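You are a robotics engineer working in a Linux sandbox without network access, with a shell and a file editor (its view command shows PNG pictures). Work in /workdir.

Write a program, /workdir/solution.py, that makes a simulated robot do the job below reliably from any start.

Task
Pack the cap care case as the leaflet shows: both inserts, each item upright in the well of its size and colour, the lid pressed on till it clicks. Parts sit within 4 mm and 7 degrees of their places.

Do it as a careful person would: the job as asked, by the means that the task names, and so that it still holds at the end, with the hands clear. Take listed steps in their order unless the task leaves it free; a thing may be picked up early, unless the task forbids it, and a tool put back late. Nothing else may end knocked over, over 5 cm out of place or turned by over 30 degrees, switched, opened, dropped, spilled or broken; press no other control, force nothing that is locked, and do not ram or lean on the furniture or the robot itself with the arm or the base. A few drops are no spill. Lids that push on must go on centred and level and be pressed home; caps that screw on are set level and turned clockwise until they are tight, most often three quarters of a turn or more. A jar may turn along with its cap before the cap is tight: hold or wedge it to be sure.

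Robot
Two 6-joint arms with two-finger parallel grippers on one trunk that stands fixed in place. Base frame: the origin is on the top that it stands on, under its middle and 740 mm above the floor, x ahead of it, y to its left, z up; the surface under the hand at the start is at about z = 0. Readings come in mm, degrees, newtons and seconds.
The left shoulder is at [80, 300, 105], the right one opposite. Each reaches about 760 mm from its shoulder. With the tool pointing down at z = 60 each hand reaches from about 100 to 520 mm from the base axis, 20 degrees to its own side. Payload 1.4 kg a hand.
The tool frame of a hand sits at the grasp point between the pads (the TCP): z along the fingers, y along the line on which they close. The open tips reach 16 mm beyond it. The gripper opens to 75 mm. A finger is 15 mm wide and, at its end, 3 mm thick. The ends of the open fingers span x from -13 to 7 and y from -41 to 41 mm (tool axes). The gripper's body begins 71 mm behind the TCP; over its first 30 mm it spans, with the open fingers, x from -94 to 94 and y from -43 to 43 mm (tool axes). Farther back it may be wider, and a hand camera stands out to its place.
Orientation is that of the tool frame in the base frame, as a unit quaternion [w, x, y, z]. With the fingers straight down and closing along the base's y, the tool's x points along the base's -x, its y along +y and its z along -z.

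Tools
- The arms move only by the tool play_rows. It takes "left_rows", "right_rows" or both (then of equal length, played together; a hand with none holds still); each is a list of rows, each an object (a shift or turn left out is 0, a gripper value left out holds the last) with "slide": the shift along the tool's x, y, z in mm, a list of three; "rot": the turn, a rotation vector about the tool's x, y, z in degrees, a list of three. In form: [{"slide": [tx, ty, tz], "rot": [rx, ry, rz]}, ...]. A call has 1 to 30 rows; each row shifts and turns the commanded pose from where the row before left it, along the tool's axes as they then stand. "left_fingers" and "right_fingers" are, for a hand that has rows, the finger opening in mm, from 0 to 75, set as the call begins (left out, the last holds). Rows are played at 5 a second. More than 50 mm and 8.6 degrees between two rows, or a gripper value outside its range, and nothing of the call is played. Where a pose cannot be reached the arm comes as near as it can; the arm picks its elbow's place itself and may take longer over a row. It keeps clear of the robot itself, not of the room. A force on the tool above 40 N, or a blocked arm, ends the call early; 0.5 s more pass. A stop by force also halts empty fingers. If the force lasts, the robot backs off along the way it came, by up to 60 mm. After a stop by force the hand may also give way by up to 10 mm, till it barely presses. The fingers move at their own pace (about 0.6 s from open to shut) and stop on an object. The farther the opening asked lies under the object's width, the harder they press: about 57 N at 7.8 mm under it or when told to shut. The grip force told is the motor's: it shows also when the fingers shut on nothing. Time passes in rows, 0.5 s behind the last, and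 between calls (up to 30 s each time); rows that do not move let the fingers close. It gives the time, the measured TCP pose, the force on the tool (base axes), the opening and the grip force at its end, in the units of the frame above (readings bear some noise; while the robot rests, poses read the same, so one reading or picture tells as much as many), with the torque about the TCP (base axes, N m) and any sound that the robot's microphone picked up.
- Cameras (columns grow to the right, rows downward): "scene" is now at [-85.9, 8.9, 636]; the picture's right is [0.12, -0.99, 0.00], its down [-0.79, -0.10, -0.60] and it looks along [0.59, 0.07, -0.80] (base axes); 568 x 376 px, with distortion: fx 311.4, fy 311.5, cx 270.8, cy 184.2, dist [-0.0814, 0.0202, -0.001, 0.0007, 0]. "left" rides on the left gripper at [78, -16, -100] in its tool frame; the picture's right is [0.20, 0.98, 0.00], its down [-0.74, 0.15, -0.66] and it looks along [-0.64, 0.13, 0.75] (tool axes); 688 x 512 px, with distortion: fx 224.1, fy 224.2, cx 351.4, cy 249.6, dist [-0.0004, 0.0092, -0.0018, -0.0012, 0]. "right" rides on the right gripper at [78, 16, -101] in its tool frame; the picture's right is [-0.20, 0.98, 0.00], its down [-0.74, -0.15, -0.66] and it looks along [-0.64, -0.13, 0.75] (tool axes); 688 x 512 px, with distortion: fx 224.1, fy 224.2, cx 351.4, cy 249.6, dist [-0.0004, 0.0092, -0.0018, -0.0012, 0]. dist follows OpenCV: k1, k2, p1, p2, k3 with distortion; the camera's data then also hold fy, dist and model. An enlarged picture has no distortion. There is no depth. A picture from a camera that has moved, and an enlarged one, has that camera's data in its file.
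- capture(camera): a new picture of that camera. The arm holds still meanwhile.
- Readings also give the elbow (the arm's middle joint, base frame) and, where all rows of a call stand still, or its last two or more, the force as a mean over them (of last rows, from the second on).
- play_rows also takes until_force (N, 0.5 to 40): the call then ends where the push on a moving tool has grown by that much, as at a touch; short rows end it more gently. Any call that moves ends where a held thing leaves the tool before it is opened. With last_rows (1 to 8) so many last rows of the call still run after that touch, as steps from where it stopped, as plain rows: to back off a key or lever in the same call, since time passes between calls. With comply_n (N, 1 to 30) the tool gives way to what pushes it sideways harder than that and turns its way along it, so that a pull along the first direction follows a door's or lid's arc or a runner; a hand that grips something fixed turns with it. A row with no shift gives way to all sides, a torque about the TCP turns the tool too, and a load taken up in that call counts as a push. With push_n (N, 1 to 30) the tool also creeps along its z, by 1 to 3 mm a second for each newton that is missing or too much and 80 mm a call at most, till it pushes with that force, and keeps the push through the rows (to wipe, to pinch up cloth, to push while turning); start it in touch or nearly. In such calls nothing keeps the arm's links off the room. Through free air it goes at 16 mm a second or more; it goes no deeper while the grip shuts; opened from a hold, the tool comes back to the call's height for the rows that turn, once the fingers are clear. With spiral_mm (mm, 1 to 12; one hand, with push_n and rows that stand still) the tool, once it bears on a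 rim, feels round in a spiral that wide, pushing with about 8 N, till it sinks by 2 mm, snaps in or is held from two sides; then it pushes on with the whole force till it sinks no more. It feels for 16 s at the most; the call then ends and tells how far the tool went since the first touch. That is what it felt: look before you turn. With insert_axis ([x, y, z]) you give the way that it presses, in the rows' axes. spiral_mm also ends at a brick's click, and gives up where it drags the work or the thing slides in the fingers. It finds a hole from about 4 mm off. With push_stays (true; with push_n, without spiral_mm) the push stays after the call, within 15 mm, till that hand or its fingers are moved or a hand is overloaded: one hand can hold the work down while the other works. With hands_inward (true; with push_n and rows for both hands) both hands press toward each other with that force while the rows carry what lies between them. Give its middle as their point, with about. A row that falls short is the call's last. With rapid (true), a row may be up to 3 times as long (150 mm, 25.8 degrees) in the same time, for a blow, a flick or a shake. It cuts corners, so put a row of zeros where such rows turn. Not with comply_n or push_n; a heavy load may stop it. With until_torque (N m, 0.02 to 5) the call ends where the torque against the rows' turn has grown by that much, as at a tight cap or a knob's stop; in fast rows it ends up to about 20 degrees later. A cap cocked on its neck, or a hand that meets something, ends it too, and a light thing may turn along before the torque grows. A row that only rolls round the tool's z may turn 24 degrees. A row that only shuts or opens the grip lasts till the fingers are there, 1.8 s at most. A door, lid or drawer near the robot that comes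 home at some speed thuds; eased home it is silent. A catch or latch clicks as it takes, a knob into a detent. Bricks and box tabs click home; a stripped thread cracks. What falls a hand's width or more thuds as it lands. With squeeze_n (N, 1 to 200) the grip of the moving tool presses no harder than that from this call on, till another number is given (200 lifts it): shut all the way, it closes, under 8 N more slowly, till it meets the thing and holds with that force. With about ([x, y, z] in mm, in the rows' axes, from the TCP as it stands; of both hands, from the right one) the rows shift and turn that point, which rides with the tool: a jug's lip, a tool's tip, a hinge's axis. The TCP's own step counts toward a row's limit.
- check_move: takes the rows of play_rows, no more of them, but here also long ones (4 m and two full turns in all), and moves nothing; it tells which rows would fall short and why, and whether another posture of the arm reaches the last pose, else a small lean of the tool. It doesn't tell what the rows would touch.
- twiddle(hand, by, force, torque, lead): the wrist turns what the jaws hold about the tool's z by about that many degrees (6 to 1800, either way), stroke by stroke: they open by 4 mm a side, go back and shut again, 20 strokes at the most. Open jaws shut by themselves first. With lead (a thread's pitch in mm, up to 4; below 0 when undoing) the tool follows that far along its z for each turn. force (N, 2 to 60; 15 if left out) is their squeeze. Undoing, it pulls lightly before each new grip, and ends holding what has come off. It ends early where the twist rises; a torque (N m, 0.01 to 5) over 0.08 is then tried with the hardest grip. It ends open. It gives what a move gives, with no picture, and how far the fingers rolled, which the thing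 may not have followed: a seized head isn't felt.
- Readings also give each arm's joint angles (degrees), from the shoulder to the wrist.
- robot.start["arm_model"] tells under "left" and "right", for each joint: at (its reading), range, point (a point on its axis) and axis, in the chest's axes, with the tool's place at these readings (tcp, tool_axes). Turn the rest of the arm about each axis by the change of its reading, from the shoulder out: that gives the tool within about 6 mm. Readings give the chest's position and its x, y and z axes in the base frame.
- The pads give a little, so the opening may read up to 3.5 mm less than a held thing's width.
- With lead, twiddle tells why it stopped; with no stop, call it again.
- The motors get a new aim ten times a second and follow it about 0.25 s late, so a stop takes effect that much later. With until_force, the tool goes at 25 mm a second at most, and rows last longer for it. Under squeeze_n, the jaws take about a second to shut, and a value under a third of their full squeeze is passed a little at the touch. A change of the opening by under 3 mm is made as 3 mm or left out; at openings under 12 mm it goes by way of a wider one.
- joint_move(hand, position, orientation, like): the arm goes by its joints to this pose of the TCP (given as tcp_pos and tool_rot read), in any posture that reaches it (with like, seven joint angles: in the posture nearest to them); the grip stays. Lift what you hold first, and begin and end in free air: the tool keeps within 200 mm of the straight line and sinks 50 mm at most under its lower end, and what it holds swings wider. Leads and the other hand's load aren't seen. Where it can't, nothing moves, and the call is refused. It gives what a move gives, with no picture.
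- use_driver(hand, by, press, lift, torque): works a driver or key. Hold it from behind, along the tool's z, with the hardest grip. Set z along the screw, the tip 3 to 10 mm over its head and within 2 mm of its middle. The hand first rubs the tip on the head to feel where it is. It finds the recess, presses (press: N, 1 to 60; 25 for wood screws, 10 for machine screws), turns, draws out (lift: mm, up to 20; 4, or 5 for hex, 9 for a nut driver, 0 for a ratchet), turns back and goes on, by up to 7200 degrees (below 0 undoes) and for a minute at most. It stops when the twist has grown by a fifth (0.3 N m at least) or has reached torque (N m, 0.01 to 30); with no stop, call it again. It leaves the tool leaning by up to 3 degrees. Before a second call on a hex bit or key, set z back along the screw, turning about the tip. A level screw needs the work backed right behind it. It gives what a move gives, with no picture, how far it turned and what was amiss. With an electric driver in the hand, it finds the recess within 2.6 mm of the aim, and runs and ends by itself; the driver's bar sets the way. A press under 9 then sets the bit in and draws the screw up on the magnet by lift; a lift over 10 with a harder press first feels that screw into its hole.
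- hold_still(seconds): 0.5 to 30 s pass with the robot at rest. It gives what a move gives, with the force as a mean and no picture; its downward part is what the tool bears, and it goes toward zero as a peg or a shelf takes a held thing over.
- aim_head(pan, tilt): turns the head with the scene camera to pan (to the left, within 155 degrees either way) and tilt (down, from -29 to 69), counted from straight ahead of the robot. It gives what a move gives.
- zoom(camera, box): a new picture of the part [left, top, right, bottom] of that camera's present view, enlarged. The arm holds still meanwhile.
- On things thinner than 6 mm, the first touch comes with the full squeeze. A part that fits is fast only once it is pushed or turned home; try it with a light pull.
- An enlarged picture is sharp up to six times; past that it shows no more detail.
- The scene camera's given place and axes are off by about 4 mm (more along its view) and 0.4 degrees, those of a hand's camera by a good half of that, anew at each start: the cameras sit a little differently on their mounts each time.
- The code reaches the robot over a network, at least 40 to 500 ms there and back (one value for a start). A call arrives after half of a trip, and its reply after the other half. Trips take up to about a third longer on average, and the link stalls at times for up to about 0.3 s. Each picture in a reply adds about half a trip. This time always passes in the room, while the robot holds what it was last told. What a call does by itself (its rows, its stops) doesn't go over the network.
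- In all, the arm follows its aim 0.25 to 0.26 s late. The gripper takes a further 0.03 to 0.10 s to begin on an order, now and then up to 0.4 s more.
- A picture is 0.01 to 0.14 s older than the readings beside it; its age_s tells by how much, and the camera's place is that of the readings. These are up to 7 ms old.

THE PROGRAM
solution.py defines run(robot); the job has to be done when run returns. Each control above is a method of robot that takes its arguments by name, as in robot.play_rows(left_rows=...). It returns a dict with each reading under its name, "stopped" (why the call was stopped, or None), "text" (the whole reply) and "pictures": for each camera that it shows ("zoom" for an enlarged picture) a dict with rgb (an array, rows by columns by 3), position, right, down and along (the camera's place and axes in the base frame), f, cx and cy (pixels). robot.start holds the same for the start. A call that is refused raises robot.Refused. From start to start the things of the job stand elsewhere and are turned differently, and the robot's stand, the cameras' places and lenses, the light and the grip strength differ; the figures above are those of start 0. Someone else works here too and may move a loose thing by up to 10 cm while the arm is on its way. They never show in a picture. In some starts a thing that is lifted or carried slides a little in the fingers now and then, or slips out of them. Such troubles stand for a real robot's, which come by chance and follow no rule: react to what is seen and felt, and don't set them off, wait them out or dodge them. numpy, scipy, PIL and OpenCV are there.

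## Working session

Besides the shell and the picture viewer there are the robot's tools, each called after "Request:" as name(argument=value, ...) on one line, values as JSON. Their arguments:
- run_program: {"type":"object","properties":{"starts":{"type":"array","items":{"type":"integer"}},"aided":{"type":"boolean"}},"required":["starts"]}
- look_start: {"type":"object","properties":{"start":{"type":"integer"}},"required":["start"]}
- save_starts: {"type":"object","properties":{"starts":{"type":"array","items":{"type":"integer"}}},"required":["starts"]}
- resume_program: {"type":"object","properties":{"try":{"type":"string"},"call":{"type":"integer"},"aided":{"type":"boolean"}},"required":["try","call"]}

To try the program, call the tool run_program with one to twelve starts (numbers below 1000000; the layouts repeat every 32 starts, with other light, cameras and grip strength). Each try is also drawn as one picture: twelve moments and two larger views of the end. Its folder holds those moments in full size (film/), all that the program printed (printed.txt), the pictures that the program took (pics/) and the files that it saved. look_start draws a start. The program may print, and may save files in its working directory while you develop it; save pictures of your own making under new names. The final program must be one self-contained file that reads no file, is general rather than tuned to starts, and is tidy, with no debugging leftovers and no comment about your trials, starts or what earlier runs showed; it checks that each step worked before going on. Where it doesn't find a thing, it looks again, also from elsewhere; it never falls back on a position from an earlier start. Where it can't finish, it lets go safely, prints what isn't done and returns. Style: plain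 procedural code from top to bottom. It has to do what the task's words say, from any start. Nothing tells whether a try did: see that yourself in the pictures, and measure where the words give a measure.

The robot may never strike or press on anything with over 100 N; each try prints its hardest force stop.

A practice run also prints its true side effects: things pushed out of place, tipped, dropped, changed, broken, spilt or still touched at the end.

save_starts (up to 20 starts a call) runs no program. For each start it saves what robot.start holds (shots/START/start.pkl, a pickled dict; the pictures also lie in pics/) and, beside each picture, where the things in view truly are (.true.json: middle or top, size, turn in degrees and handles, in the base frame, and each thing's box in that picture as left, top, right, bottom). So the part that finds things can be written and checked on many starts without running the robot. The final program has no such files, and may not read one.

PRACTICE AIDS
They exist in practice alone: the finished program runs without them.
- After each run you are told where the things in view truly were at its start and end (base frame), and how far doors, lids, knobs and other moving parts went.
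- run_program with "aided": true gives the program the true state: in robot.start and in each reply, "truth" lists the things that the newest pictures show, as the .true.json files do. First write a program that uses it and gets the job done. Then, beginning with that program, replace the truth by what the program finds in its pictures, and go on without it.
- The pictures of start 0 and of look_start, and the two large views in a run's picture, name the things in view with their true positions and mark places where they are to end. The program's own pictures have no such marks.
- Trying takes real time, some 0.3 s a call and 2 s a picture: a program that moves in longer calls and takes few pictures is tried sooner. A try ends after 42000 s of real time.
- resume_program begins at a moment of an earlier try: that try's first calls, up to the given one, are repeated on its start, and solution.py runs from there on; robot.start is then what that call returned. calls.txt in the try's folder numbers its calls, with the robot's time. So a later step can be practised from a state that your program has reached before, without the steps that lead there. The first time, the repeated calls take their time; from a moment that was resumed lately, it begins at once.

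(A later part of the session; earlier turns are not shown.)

```bash
cd /workdir; ls; wc -l src/*.py; cat build.sh
```

```text
a1.py
a2.pkl
a2.py
a3.py
build.sh
dv.py
dv2.py
e1.py
e10.py
e11.py
e12.py
e13.py
e14.py
e2.py
e3.py
e4.py
e5.py
e6.py
e7.py
e8.py
e9.py
exp_lib.py
g1.py
g2.py
g3.py
g4.py
g5.py
g6.py
g7.py
g8.py
h1.py
h2.py
h3.py
h4.py
h5.py
h6.py
h7.py
h8.py
k1.py
k2.py
kin.py
kin0.py
mont.py
mp.py
pics
resume.txt
rp.py
runs
shots
sol.py
solution.py
spy.py
src
start0
sv.py
tab.py
trk.py
xl.py
  104 src/10_base.py
  263 src/20_shapes.py
  121 src/30_arm.py
  198 src/40_vision.py
  298 src/45_belief.py
  144 src/50_find.py
  130 src/55_clear.py
   70 src/60_move.py
  139 src/65_plan.py
   73 src/70_survey.py
  107 src/80_handle.py
 1647 total
#!/bin/bash
cd /workdir
cat src/[0-9]*.py > sol.py
if [ -n "$1" ]; then cat sol.py "$@" > solution.py; else cp sol.py solution.py; fi
python3 -c "import ast;ast.parse(open('/workdir/solution.py').read())"
```

```bash
cd /workdir; cat src/10_base.py src/20_shapes.py src/30_arm.py
```

```text
"""Pack the cap care case: inserts, jars, bottles, rolls and blocks, pens, lid.

Lengths are in mm and angles in degrees; a pose is a 4x4 matrix in the base frame.
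"""
import itertools
from types import SimpleNamespace

import cv2
import numpy as np
from scipy.sparse.csgraph import dijkstra
from scipy.spatial import ConvexHull
from scipy.spatial.transform import Rotation

# ---------------------------------------------------------------- poses


def spin(axis, angle):
    """Rotation matrices about axis 0, 1 or 2; the angle may be an array."""
    angle = np.radians(angle)
    i, j = (axis + 1) % 3, (axis + 2) % 3
    rot = np.zeros(np.shape(angle) + (3, 3))
    rot[..., axis, axis] = 1
    rot[..., i, i] = rot[..., j, j] = np.cos(angle)
    rot[..., j, i] = np.sin(angle)
    rot[..., i, j] = -np.sin(angle)
    return rot


def pose(place=(0, 0, 0), rot=np.eye(3)):
    place, rot = np.asarray(place, float), np.asarray(rot, float)
    out = np.zeros(np.broadcast_shapes(place.shape[:-1], rot.shape[:-2]) + (4, 4))
    out[..., :3, :3] = rot
    out[..., :3, 3] = place
    out[..., 3, 3] = 1
    return out


def standing(x, y, yaw=0.0, z=0.0):
    return pose(np.stack(np.broadcast_arrays(x, y, z), -1), spin(2, yaw))


def inverse(frame):
    rot = np.swapaxes(frame[..., :3, :3], -1, -2)
    return pose(-(rot @ frame[..., :3, 3:])[..., 0], rot)


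def carry(frame, points):
    """Points (n by 3) taken through one pose or through each of many."""
    return np.asarray(points, float) @ np.swapaxes(frame[..., :3, :3], -1, -2) + frame[..., None, :3, 3]


def nudge(step):
    """The pose of a shift and a rotation vector (six numbers)."""
    step = np.asarray(step, float)
    rot = Rotation.from_rotvec(step[..., 3:].reshape(-1, 3), degrees=True).as_matrix()
    return pose(step[..., :3], rot.reshape(step.shape[:-1] + (3, 3)))


def step_of(frame):
    return np.concatenate([frame[..., :3, 3], Rotation.from_matrix(frame[..., :3, :3]).as_rotvec(degrees=True)], -1)


def adjoint(frame):
    """Turns a small step in the frame's own axes into the same step in the outer axes."""
    rot = frame[:3, :3]
    out = np.zeros((6, 6))
    out[:3, :3] = out[3:, 3:] = rot
    out[:3, 3:] = np.radians(np.cross(frame[:3, 3], rot.T).T)
    return out


def lifted(frame, height):
    return pose([0, 0, height]) @ frame


def yaw_of(frame):
    return np.degrees(np.arctan2(frame[..., 1, 0], frame[..., 0, 0]))


def lean_of(frame):
    return np.degrees(np.arccos(np.clip(frame[..., 2, 2], -1, 1)))


def wrap(angle, period=360.0):
    return (angle + period / 2) % period - period / 2


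def norm(vector):
    return np.linalg.norm(vector, axis=-1)


def unit(vector):
    return vector / np.maximum(norm(vector), 1e-9)[..., None]


def box_planes(low, high):
    return np.c_[np.vstack([np.eye(3), -np.eye(3)]), np.r_[high, np.negative(low)]]


def moved_planes(frame, planes):
    normals = planes[:, :3] @ frame[:3, :3].T
    return np.c_[normals, planes[:, 3] + normals @ frame[:3, 3]]


# ---------------------------------------------------------------- what the things look like

COLOURS = {
    'wood': (170, 135, 90), 'orange': (225, 115, 48), 'green': (88, 140, 82), 'blue': (75, 108, 170),
    'purple': (130, 80, 150), 'pink': (230, 130, 145), 'yellow': (235, 190, 58), 'teal': (52, 147, 142),
    'black': (52, 50, 48), 'red': (220, 68, 57), 'tan': (210, 170, 112), 'white': (240, 226, 203),
    'cream': (245, 220, 175), 'brown': (128, 85, 54), 'grey': (150, 145, 138), 'slate': (118, 116, 114),
    'felt': (64, 98, 67), 'navy': (62, 72, 98), 'hole': (30, 16, 8), 'dark': (36, 33, 30), 'rack': (185, 140, 85),
    'paper': (185, 165, 140), 'print': (72, 72, 56),
}
SIDE_LIGHT = np.array([0.6, 0.54, 0.48])
UP = np.array([0.0, 0.0, 1.0])
INSERT_TOP, CASE_FLOOR, CASE_TOP, LID_TOP, LID_SEAT, RACK_TOP = 20.0, 2.0, 32.0, 70.0, 18.0, 24.0
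BAYS = {'grey insert': -74.5, 'green insert': 74.5}
RIM = 4.2

# name: insert, x and y of the well, half sizes (a radius where the second is 0), colour, form
ITEMS = {
    'balm jar': ('grey insert', 42.1, 61.1, 19, 0, 'purple', 'jar'),
    'paste jar': ('grey insert', 42.1, 0, 19, 0, 'pink', 'jar'),
    'wax jar': ('grey insert', 42.1, -61.1, 19, 0, 'yellow', 'jar'),
    'proofer bottle': ('grey insert', -42.1, 61.1, 15, 0, 'orange', 'bottle'),
    'rinse bottle': ('grey insert', -42.1, 0, 15, 0, 'green', 'bottle'),
    'wash bottle': ('grey insert', -42.1, -61.1, 15, 0, 'blue', 'bottle'),
    'lint refill': ('green insert', 51.5, 61.1, 17, 0, 'white', 'roll'),
    'stain soap': ('green insert', 51.5, 0, 11, 23, 'cream', 'block'),
    'felt brush': ('green insert', 51.5, -61.1, 11, 23, 'brown', 'brush'),
    'sweatband tape': ('green insert', 0.3, 61.1, 20, 0, 'tan', 'roll'),
    'suede eraser': ('green insert', 0.3, -61.1, 9, 18, 'grey', 'block'),
    'teal fabric pen': ('green insert', -50.5, 68.5, 7, 0, 'teal', 'pen'),
    'purple fabric pen': ('green insert', -50.5, 22.8, 7, 0, 'purple', 'pen'),
    'black fabric pen': ('green insert', -50.5, -22.8, 7, 0, 'black', 'pen'),
    'red fabric pen': ('green insert', -50.5, -68.5, 7, 0, 'red', 'pen'),
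}
D = dict(jar_h=44, bot_h=77.5, cap_r=10.3, cap_z=63, cap_rho=1.5, sh_z=57.7, sh_rho=5, lab0=23, lab1=49, bot_r=15.1,
         jar_r=19, jar_rho=2.5, jar_w0=5.1, jar_w1=27, jar_w2=30.6, pen_r=6.9, pen_z=46.2, pen_rho=2,
         hole=10, roll_rho=1.4, block_rho=1.5, br_z=21.3, br_rho=6, br_in=1,
         lip_a=149, lip_b=94, in_a=148, in_b=93, base_a=152.8, base_b=97.4, base_z=17.8, floor=2, div=2, div_z=16,
         lid_a=152.8, lid_b=97.4, lid_rho=1, lid_z=70.5, h_a=45, h_b=10, h_rho=3.5, rack_a=90, rack_b=20, rack_z=24, ins_z=20,
         ins_a=72, ins_b=92, ins_sx=0, ins_sy=0, g_in=1, g_out=5.2)


def contour(a, b, spacing, inset=0.0):
    """Points and outward normals round a circle (b = 0) or a rectangle, short of its corners by inset."""
    if b == 0:
        turn = np.linspace(0, 2 * np.pi, max(16, round(2 * np.pi * round(a) / spacing)), endpoint=False)
        normals = np.stack([np.cos(turn), np.sin(turn), 0 * turn], -1)
        return a * normals, normals
    points, normals = [], []
    for side, (out, half) in enumerate([(a, b), (b, a)] * 2):
        count = max(2, round(2 * round(half) / spacing))
        along = ((np.arange(count) + 0.5) / count * 2 - 1) * (half - inset)
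        rot = spin(2, 90 * side)
        points.append(np.stack([out + 0 * along, along, 0 * along], -1) @ rot.T)
        normals.append(np.tile(rot[:, 0], (count, 1)))
    return np.vstack(points), np.vstack(normals)


def tone(colour, light=1.0):
    return np.log(np.array(COLOURS[colour], float) * light + 20)


def add_edge(shape, points, face, other, across=None, radius=0.0, colours=None, weight=1.0):
    """An edge between two faces, or a change of colour on one face in the direction across."""
    face, other = np.broadcast_to(face, points.shape), np.broadcast_to(other, points.shape)
    across = unit(face + other) if across is None else np.broadcast_to(across, points.shape)
    along = unit(np.cross(face, across))
    contrast = unit(tone(colours[1]) - tone(colours[0])) if colours else np.zeros(3)
    rest = np.tile([*contrast, radius, weight], (len(points), 1))
    shape['edges'].append(np.hstack([points, along, across, face, other, rest]))


def add_spots(shape, points, normals, colour):
    normals = np.broadcast_to(normals, points.shape)
    shape['spots'].append(np.hstack([points, normals, tone(colour, np.where(normals[:, 2:] > 0.5, 1.0, SIDE_LIGHT))]))


def add_solid(shape, a, b, low, high, x=0.0, y=0.0):
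    """An upright prism as the planes that bound it: a normal and an offset each."""
    sides = 16 if b == 0 else 4
    normals = np.vstack([spin(2, np.arange(sides) * 360 / sides)[:, :, 0], UP, -UP])
    reach = [a] * sides if b == 0 else [a, b, a, b]
    shape['solids'].append(np.c_[normals, normals @ [x, y, 0] + [*reach, high, -low]])


def add_part(shape, a, b, low, high, radius, spacing, foot=True, crease=0.3):
    """A cylinder or box with rounded edges; its foot is left out where it stands on another part."""
    add_solid(shape, a, b, low, high)
    points, normals = contour(a - radius, b and b - radius, spacing, 1.0)
    add_edge(shape, points + (high - radius) * UP, UP, normals, radius=radius, weight=crease)
    if foot:
        add_edge(shape, points + (low + radius) * UP, -UP, normals, radius=radius, weight=crease)
    heights = np.linspace(low + radius + 1, high - radius - 1, max(2, round((high - low) / spacing)))
    if b == 0:
        shape['flanks'].append((a, heights))
    for sx, sy in itertools.product((-1, 1), (-1, 1)) if b else ():
        corner = np.array([sx * (a - radius), sy * (b - radius), 0])
        add_edge(shape, corner + heights[:, None] * UP, [sx, 0, 0], [0, sy, 0], radius=radius, weight=crease)


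def add_band(shape, a, b, heights, colour):
    points, normals = contour(a, b, 9, 3)
    for height in heights:
        add_spots(shape, points + height * UP, normals, colour)


def add_stripe(shape, radius, height, below, above):
    points, normals = contour(radius, 0, 2.5)
    add_edge(shape, points + height * UP, normals, normals, UP, colours=(below, above))


def add_top(shape, a, b, height, colour, spacing=5):
    add_spots(shape, contour(a, b, spacing)[0] + height * UP, UP, colour)


def new_shape(a, b, height, period, patch):
    """period: the turn after which it looks the same; patch: height, half sizes and colour of its top."""
    return dict(a=a, b=b, height=height, period=period, patch=patch, edges=[], flanks=[], spots=[], solids=[], clear=0,
                shrink=1.2, middle=height / 2 * UP, extent=norm([a, b, height / 2]))


def item_shape(a, b, colour, form):
    height = {'jar': D['jar_h'], 'bottle': D['bot_h'], 'pen': 80, 'roll': 60 if colour == 'white' else 42}.get(form, 44)
    shape = new_shape(a, b, height, 180 if b else 0, (height, a, b, colour))
    if form == 'jar':
        add_part(shape, D['jar_r'], 0, 0, height, D['jar_rho'], 2.5)
        add_top(shape, 13, 0, height, colour)
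        add_band(shape, a, 0, (10, 36), colour)
        for level, colours in ((D['jar_w0'], ('white', colour)), (D['jar_w1'], (colour, 'white')), (D['jar_w2'], ('white', colour))):
            add_stripe(shape, a, level, *colours)
    elif form == 'bottle':
        shape['patch'] = (height, 11, 0, colour)
        add_part(shape, D['bot_r'], 0, 0, D['sh_z'], D['sh_rho'], 2.5, foot=False, crease=0)
        points, normals = contour(a - 1.5, 0, 2.5)
        add_edge(shape, points + 1.5 * UP, -UP, normals, radius=1.5, weight=0)
        add_part(shape, D['cap_r'], 0, D['cap_z'], height, D['cap_rho'], 2.5, foot=False)
        add_top(shape, 6, 0, height, colour)
        add_band(shape, 11, 0, (69,), colour)
        add_band(shape, a, 0, (12, 51), colour)
        add_band(shape, a, 0, (25, 43), 'white')
        add_stripe(shape, a, D['lab0'], colour, 'white')
        add_stripe(shape, a, D['lab1'], 'white', colour)
    elif form == 'pen':
        add_part(shape, D['pen_r'], 0, 0, height, D['pen_rho'], 2.0, crease=0)
        add_top(shape, 2, 0, height, colour)
        add_band(shape, a, 0, (56, 70), colour)
        add_band(shape, a, 0, (12, 30, 40), 'white')
        add_stripe(shape, a, D['pen_z'], 'white', colour)
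    elif form == 'roll':
        shape['patch'] = (height, 9, 0, 'hole')
        add_part(shape, a, 0, 0, height, D['roll_rho'], 2.5)
        points, normals = contour(D['hole'], 0, 2.0)
        add_edge(shape, points + height * UP, UP, UP, normals, colours=('hole', colour))
        add_top(shape, 5, 0, height, 'hole')
        add_top(shape, a / 2 + 5.5, 0, height, colour, 4)
        add_band(shape, a, 0, (15, height - 12), colour)
    elif form == 'block':
        add_part(shape, a, b, 0, height, D['block_rho'], 2.5, crease=0.5)
        add_top(shape, a / 2, b - 5, height, colour)
        add_band(shape, a, b, (12, 38), colour)
    else:
        shape['shrink'] = 2.0
        add_part(shape, a, b, D['br_z'], height, D['br_rho'], 2.5, foot=False, crease=0)
        add_part(shape, a - D['br_in'], b - D['br_in'], 0, D['br_z'], 2.0, 4.0, crease=0)
        add_top(shape, a / 2, b - 6, height, colour)
        add_band(shape, a, b, (33,), colour)
        add_band(shape, a - 1, b - 1, (10,), 'dark')
    return shape


def insert_shape(name, body):
    top = D['ins_z']
    shape = new_shape(72, 92, 42, 360, (top, 72, 92, body))
    add_part(shape, D['ins_a'], D['ins_b'], 0, top, 0.0, 9.0)
    add_solid(shape, 6, 16, top, 42)
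    for insert, x, y, a, b, colour, _ in ITEMS.values():
        if insert != name:
            continue
        x, y = x * (1 + D['ins_sx'] / 50), y * (1 + D['ins_sy'] / 60)
        for grow, colours in ((D['g_in'], ('dark', colour)), (D['g_out'], (colour, body))):
            points, normals = contour(a + grow, b and b + grow, 4.0, 1.0)
            inside = np.abs(points[:, 0] + x) < 71
            add_edge(shape, points[inside] + [x, y, top], UP, UP, normals[inside], colours=colours)
        points = contour(a + 1 + RIM / 2, b and b + 1 + RIM / 2, 10)[0]
        add_spots(shape, points + [x, y, top], UP, colour)
    for x, y in itertools.product((-20, -68), range(-80, 81, 16)):
        add_spots(shape, np.array([[x + 3.0 * (x > -30 and body == 'slate') - 12 * (x > -30 and body == 'felt'), y, top]]), UP, body)
    return shape


def case_shape():
    shape = new_shape(154, 99, CASE_TOP, 180, (CASE_TOP / 2, 154, 99, 'navy'))
    shape['shrink'] = 0.45
    lip_a, lip_b, in_a, in_b, base_z, floor = (D[k] for k in ('lip_a', 'lip_b', 'in_a', 'in_b', 'base_z', 'floor'))
    for sign in (-1, 1):
        add_solid(shape, 1, 95, 0, CASE_TOP, x=sign * 149)
        add_solid(shape, 150, 1, 0, CASE_TOP, y=sign * 94)
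        add_solid(shape, 2.25, 97.5, 0, base_z, x=sign * 150.25)
        add_solid(shape, 152.5, 2.25, 0, base_z, y=sign * 95.25)
    add_solid(shape, D['div'], in_b, 0, D['div_z'])
    points, normals = contour(D['base_a'], D['base_b'], 7, 8)
    add_edge(shape, points, -UP, normals, weight=0)
    add_edge(shape, points + base_z * UP, UP, normals, weight=0.3)
    points, normals = contour(lip_a, lip_b, 6, 4)
    for sign in (-1, 1):
        add_edge(shape, points + (CASE_TOP - 0.6) * UP, UP, sign * normals, radius=0.6, weight=0)
    points, normals = contour(in_a, in_b, 9, 6)
    add_edge(shape, points + floor * UP, UP, UP, normals, weight=0.3)
    points, normals = contour(D['div'], 90, 7)
    sides = normals[:, 0] ** 2 > 0.5
    add_edge(shape, points[sides] + D['div_z'] * UP, UP, normals[sides], weight=0)
    for x in (-120, -75, -30, 30, 75, 120):
        add_spots(shape, np.array([[x, y, floor] for y in (-70, -25, 25, 70)], float), UP, 'navy')
    return shape


def lid_shape():
    shape = new_shape(154, 99, 94, 180, (94, 45, 10, 'navy'))
    shape['clear'] = 1
    add_part(shape, D['lid_a'], D['lid_b'], 0, D['lid_z'], D['lid_rho'], 6.0, crease=0.5)
    add_part(shape, D['h_a'], D['h_b'], D['lid_z'], 94, D['h_rho'], 2.5, crease=0)
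    add_top(shape, 34, 3, 94, 'navy')
    add_band(shape, D['h_a'], D['h_b'], (86,), 'navy')
    return shape


def rack_shape():
    shape = new_shape(90, 20, RACK_TOP, 180, None)
    add_part(shape, D['rack_a'], D['rack_b'], 0, D['rack_z'], 0.0, 5.0, crease=1.0)
    add_top(shape, 85, 15, RACK_TOP, 'rack', 15)
    return shape


def leaflet_shape():
    """A board that leans back; its own origin lies under the dark picture at its lower right."""
    board = pose([-23.5, 100, 0], spin(1, -60))
    shape = new_shape(130, 310, 257, 360, (40, 22, 52, 'print'))
    face = board[:3, 2]
    shape['solids'].append(moved_planes(board, box_planes((-3, -210, -12), (297, 210, 0))))
    points, normals = contour(148.5, 210, 12, 4)
    low = points[:, 0] < 0
    add_edge(shape, carry(board, points[low] + [148.5, 0, 0]), face, face, normals[low] @ board[:3, :3].T, weight=0.5)
    points, normals = contour(34.2, 53.5, 5, 2)
    add_edge(shape, carry(board, points + [46.3, -101, 0]), face, face, normals @ board[:3, :3].T, colours=('print', 'paper'))
    for x, y in itertools.product((25, 47, 69), (-140, -115, -85, -60)):
        add_spots(shape, carry(board, [[x, y, 0]]), UP, 'print')
    for x, y in itertools.product((20, 45, 70), (-185, -25, 25, 180)):
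        add_spots(shape, carry(board, [[x, y, 0]]), UP, 'paper')
    return shape


def make_shapes():
    shapes = {name: item_shape(*row[3:]) for name, row in ITEMS.items()}
    shapes.update({'grey insert': insert_shape('grey insert', 'slate'), 'green insert': insert_shape('green insert', 'felt'),
                   'care case': case_shape(), 'case lid': lid_shape(), 'pen rack': rack_shape(), 'leaflet': leaflet_shape()})
    for shape in shapes.values():
        shape['edges'], shape['spots'] = np.vstack(shape['edges']), np.vstack(shape['spots'])
    return shapes


SHAPES = make_shapes()


# ---------------------------------------------------------------- the arms

HANDS = {'left': -1, 'right': 1}
LOW = np.array([-148.0, -88, 2, -88, 2, -118])
HIGH = np.array([173.0, 118, 175, 88, 178, 118])
WRIST_TO_TCP = np.array([44.0, 0.0, 166.3])
DOWN = np.diag([-1.0, 1.0, -1.0])
UPPER_ARM, FOREARM, FOREARM_CRANK = 264.0, np.hypot(245, 60), np.arctan2(60, 245)


def arm_base(hand):
    return np.array([60.0, -300.0 * HANDS[hand], 105.0])


def links(hand, joints):
    """The poses of the five links and of the tool, for one set of joint angles or for many."""
    side, q = HANDS[hand], np.moveaxis(np.asarray(joints, float), -1, 0)
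    turret = pose(arm_base(hand), spin(2, side * q[0]))
    upper = turret @ pose([20, 0, 0], spin(1, q[1]))
    fore = upper @ pose([0, 0, UPPER_ARM], spin(1, q[2] - 90))
    wrist = fore @ pose([245, 0, 60], spin(1, q[3] - 90))
    neck = wrist @ pose([0, 0, -74], DOWN @ spin(0, side * (q[4] - 90)))
    return turret, upper, fore, wrist, neck, neck @ pose(rot=spin(2, side * q[5])) @ pose(WRIST_TO_TCP)


def tool_of(hand, joints):
    return links(hand, joints)[-1]


def joints_of(hand, tool):
    """The joint angles for tool poses; out of reach, the elbow's angle falls under its limit."""
    side, rot = HANDS[hand], tool[..., :3, :3]
    centre = tool[..., :3, 3] - rot @ WRIST_TO_TCP - arm_base(hand)
    swing = np.degrees(np.arctan2(centre[..., 1], centre[..., 0]))
    rot = spin(2, -swing) @ rot
    lean = np.degrees(np.arcsin(np.clip(-rot[..., 1, 2], -1, 1)))
    pitch = np.degrees(np.arctan2(-rot[..., 0, 2], -rot[..., 2, 2]))
    rest = np.swapaxes(spin(1, pitch) @ DOWN @ spin(0, lean), -1, -2) @ rot
    out = norm(centre[..., :2]) - 20 + 74 * np.sin(np.radians(pitch))
    up = centre[..., 2] + 74 * np.cos(np.radians(pitch))
    cosine = (out ** 2 + up ** 2 - UPPER_ARM ** 2 - FOREARM ** 2) / (2 * UPPER_ARM * FOREARM)
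    bend = np.arccos(np.clip(cosine, -1, 1))
    shoulder = np.degrees(np.arctan2(out, up) - np.arctan2(FOREARM * np.sin(bend), UPPER_ARM + FOREARM * np.cos(bend)))
    elbow = np.degrees(bend + FOREARM_CRANK)
    return np.stack([side * swing, shoulder, np.where(cosine > 1, -100 * cosine, elbow),
                     wrap(pitch + 180 - shoulder - elbow), 90 + side * lean, side * yaw_of(rest)], -1)


def slack(joints):
    """How many degrees the joints stay short of their limits and the elbow short of straight."""
    return np.minimum(joints - np.maximum(LOW, [-148, -88, 24, -88, 12, -118]), np.minimum(HIGH, [173, 118, 175, 88, 168, 118]) - joints).min(-1)


def grip_turn(yaw, tilt):
    """The tool's axes: fingers down and closing across yaw, then tilted toward yaw about the line they close on."""
    return spin(2, yaw) @ spin(1, -np.asarray(tilt, float)) @ DOWN


def tool_read(reply, hand):
    w, x, y, z = reply[hand + '_tool_rot']
    return pose(reply[hand + '_tcp_pos'], Rotation.from_quat([x, y, z, w]).as_matrix())


def joint_line(hand, start, goal, length=40.0, angle=7.0):
    """Joint angles from start to goal, in steps that move the tool by that length and angle at most."""
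    tools = tool_of(hand, np.linspace(start, goal, 25))
    steps = step_of(inverse(tools[:-1]) @ tools[1:])
    count = 24 * max(norm(steps[:, :3]).max() / length, norm(steps[:, 3:]).max() / angle)
    return np.linspace(start, goal, int(count) + 2)[1:]


def gravity(hand, joints):
    """The torque (N m) that the arm's own weight puts on joints 2 to 5."""
    turret, upper, fore, wrist, neck, tool = links(hand, joints)
    pivots = [frame[..., :3, 3] for frame in (upper, fore, wrist, neck)]
    centres = [(a + b) / 2 for a, b in zip(pivots, pivots[1:])] + [carry(tool, [[-38, 0, -90]])[..., 0, :]]
    axes = [turret[..., :3, 1]] * 3 + [HANDS[hand] * neck[..., :3, 0]]
    torques = []
    for j in range(4):
        lever = sum(mass * (centre - pivots[j]) for mass, centre in zip((1.4, 1.0, 0.8, 0.6)[j:], centres[j:]))
        torques.append(0.00981 * (lever[..., 0] * axes[j][..., 1] - lever[..., 1] * axes[j][..., 0]))
    return np.stack(torques, -1)


def ball_row(start, end, radius, count):
    return np.c_[np.linspace(start, end, count), np.full(count, radius)]


# The finger from tip to root: z in the tool's axes, x of its back edge, thickness. Its front edge is at x = 7.
FINGER = np.array([[16, -9, 3], [6, -13, 4], [-4, -19, 6], [-12, -25, 7.5], [-20, -32, 9], [-30, -42, 12],
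                   [-40, -52, 16], [-50, -68, 21], [-60, -95, 26], [-72, -95, 30]], float)
FINGER_POINTS = np.array([(x, y, z) for z, back, thick in FINGER for y in (0, thick)
                          for x in np.linspace(back, 7, int((7 - back) / (9 if z > -35 else 14)) + 2)])
FINGER_PLANES = np.unique(ConvexHull(FINGER_POINTS).equations.round(4), axis=0) * [1, 1, 1, -1]
PALM_BALLS = np.vstack([ball_row((-85, y, -85), (-4, y, -85), 15, 6) for y in (-36, -12, 12, 36)]
                       + [ball_row((-44, 0, -166), (-44, 0, -115), 34, 3)])
LINK_BALLS = [np.zeros((0, 4)), ball_row((0, 0, 120), (0, 0, 264), 42, 5), ball_row((30, 0, 50), (245, 0, 60), 40, 7),
              ball_row((0, 0, -35), (0, 0, -74), 42, 2), np.zeros((0, 4))]
LINK_BOXES = [(0, box_planes((-34, -34, -105), (34, 34, -35))), (0, box_planes((-20, -42, -40), (50, 42, 30))),
              (1, box_planes((-22, -28, 0), (22, 28, 240))), (2, box_planes((-40, -40, -32), (32, 40, 60))),
              (2, box_planes((0, -25, 38), (275, 25, 85))), (3, box_planes((-35, -35, -105), (35, 35, 0))),
              (4, box_planes((-30, -30, 0), (30, 30, 70)))]
TURRETS = [box_planes(arm_base(hand) - (55, 55, 105), arm_base(hand) + 55) for hand in HANDS]
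STAND = [box_planes((-45, -45, 0), (45, 45, 60)), box_planes((-120, -25, 0), (10, 25, 200)),
         box_planes((22, 198, -5), (98, 402, 8)), box_planes((22, -402, -5), (98, -198, 8))]


def hand_balls(hand, opening):
    """The gripper and its camera as balls (x, y, z, radius) in the tool's axes."""
    finger = np.c_[FINGER_POINTS + [0, opening / 2, 0], np.zeros(len(FINGER_POINTS))]
    lens = (84, 16 * HANDS[hand], -107)
    return np.vstack([finger, finger * [1, -1, 1, 1], PALM_BALLS, [[*lens, 21]], ball_row((-10, 0, -150), lens, 9, 7)])


def hand_solids(opening):
    """The fingers and the palm as solids in the tool's axes."""
    finger = FINGER_PLANES + np.outer(FINGER_PLANES[:, 1], [0, 0, 0, opening / 2])
    half = max(50, opening / 2 + 30)
    return [finger, finger * [1, -1, 1, 1], box_planes((-100, -half, -101), (11, half, -70))]
```

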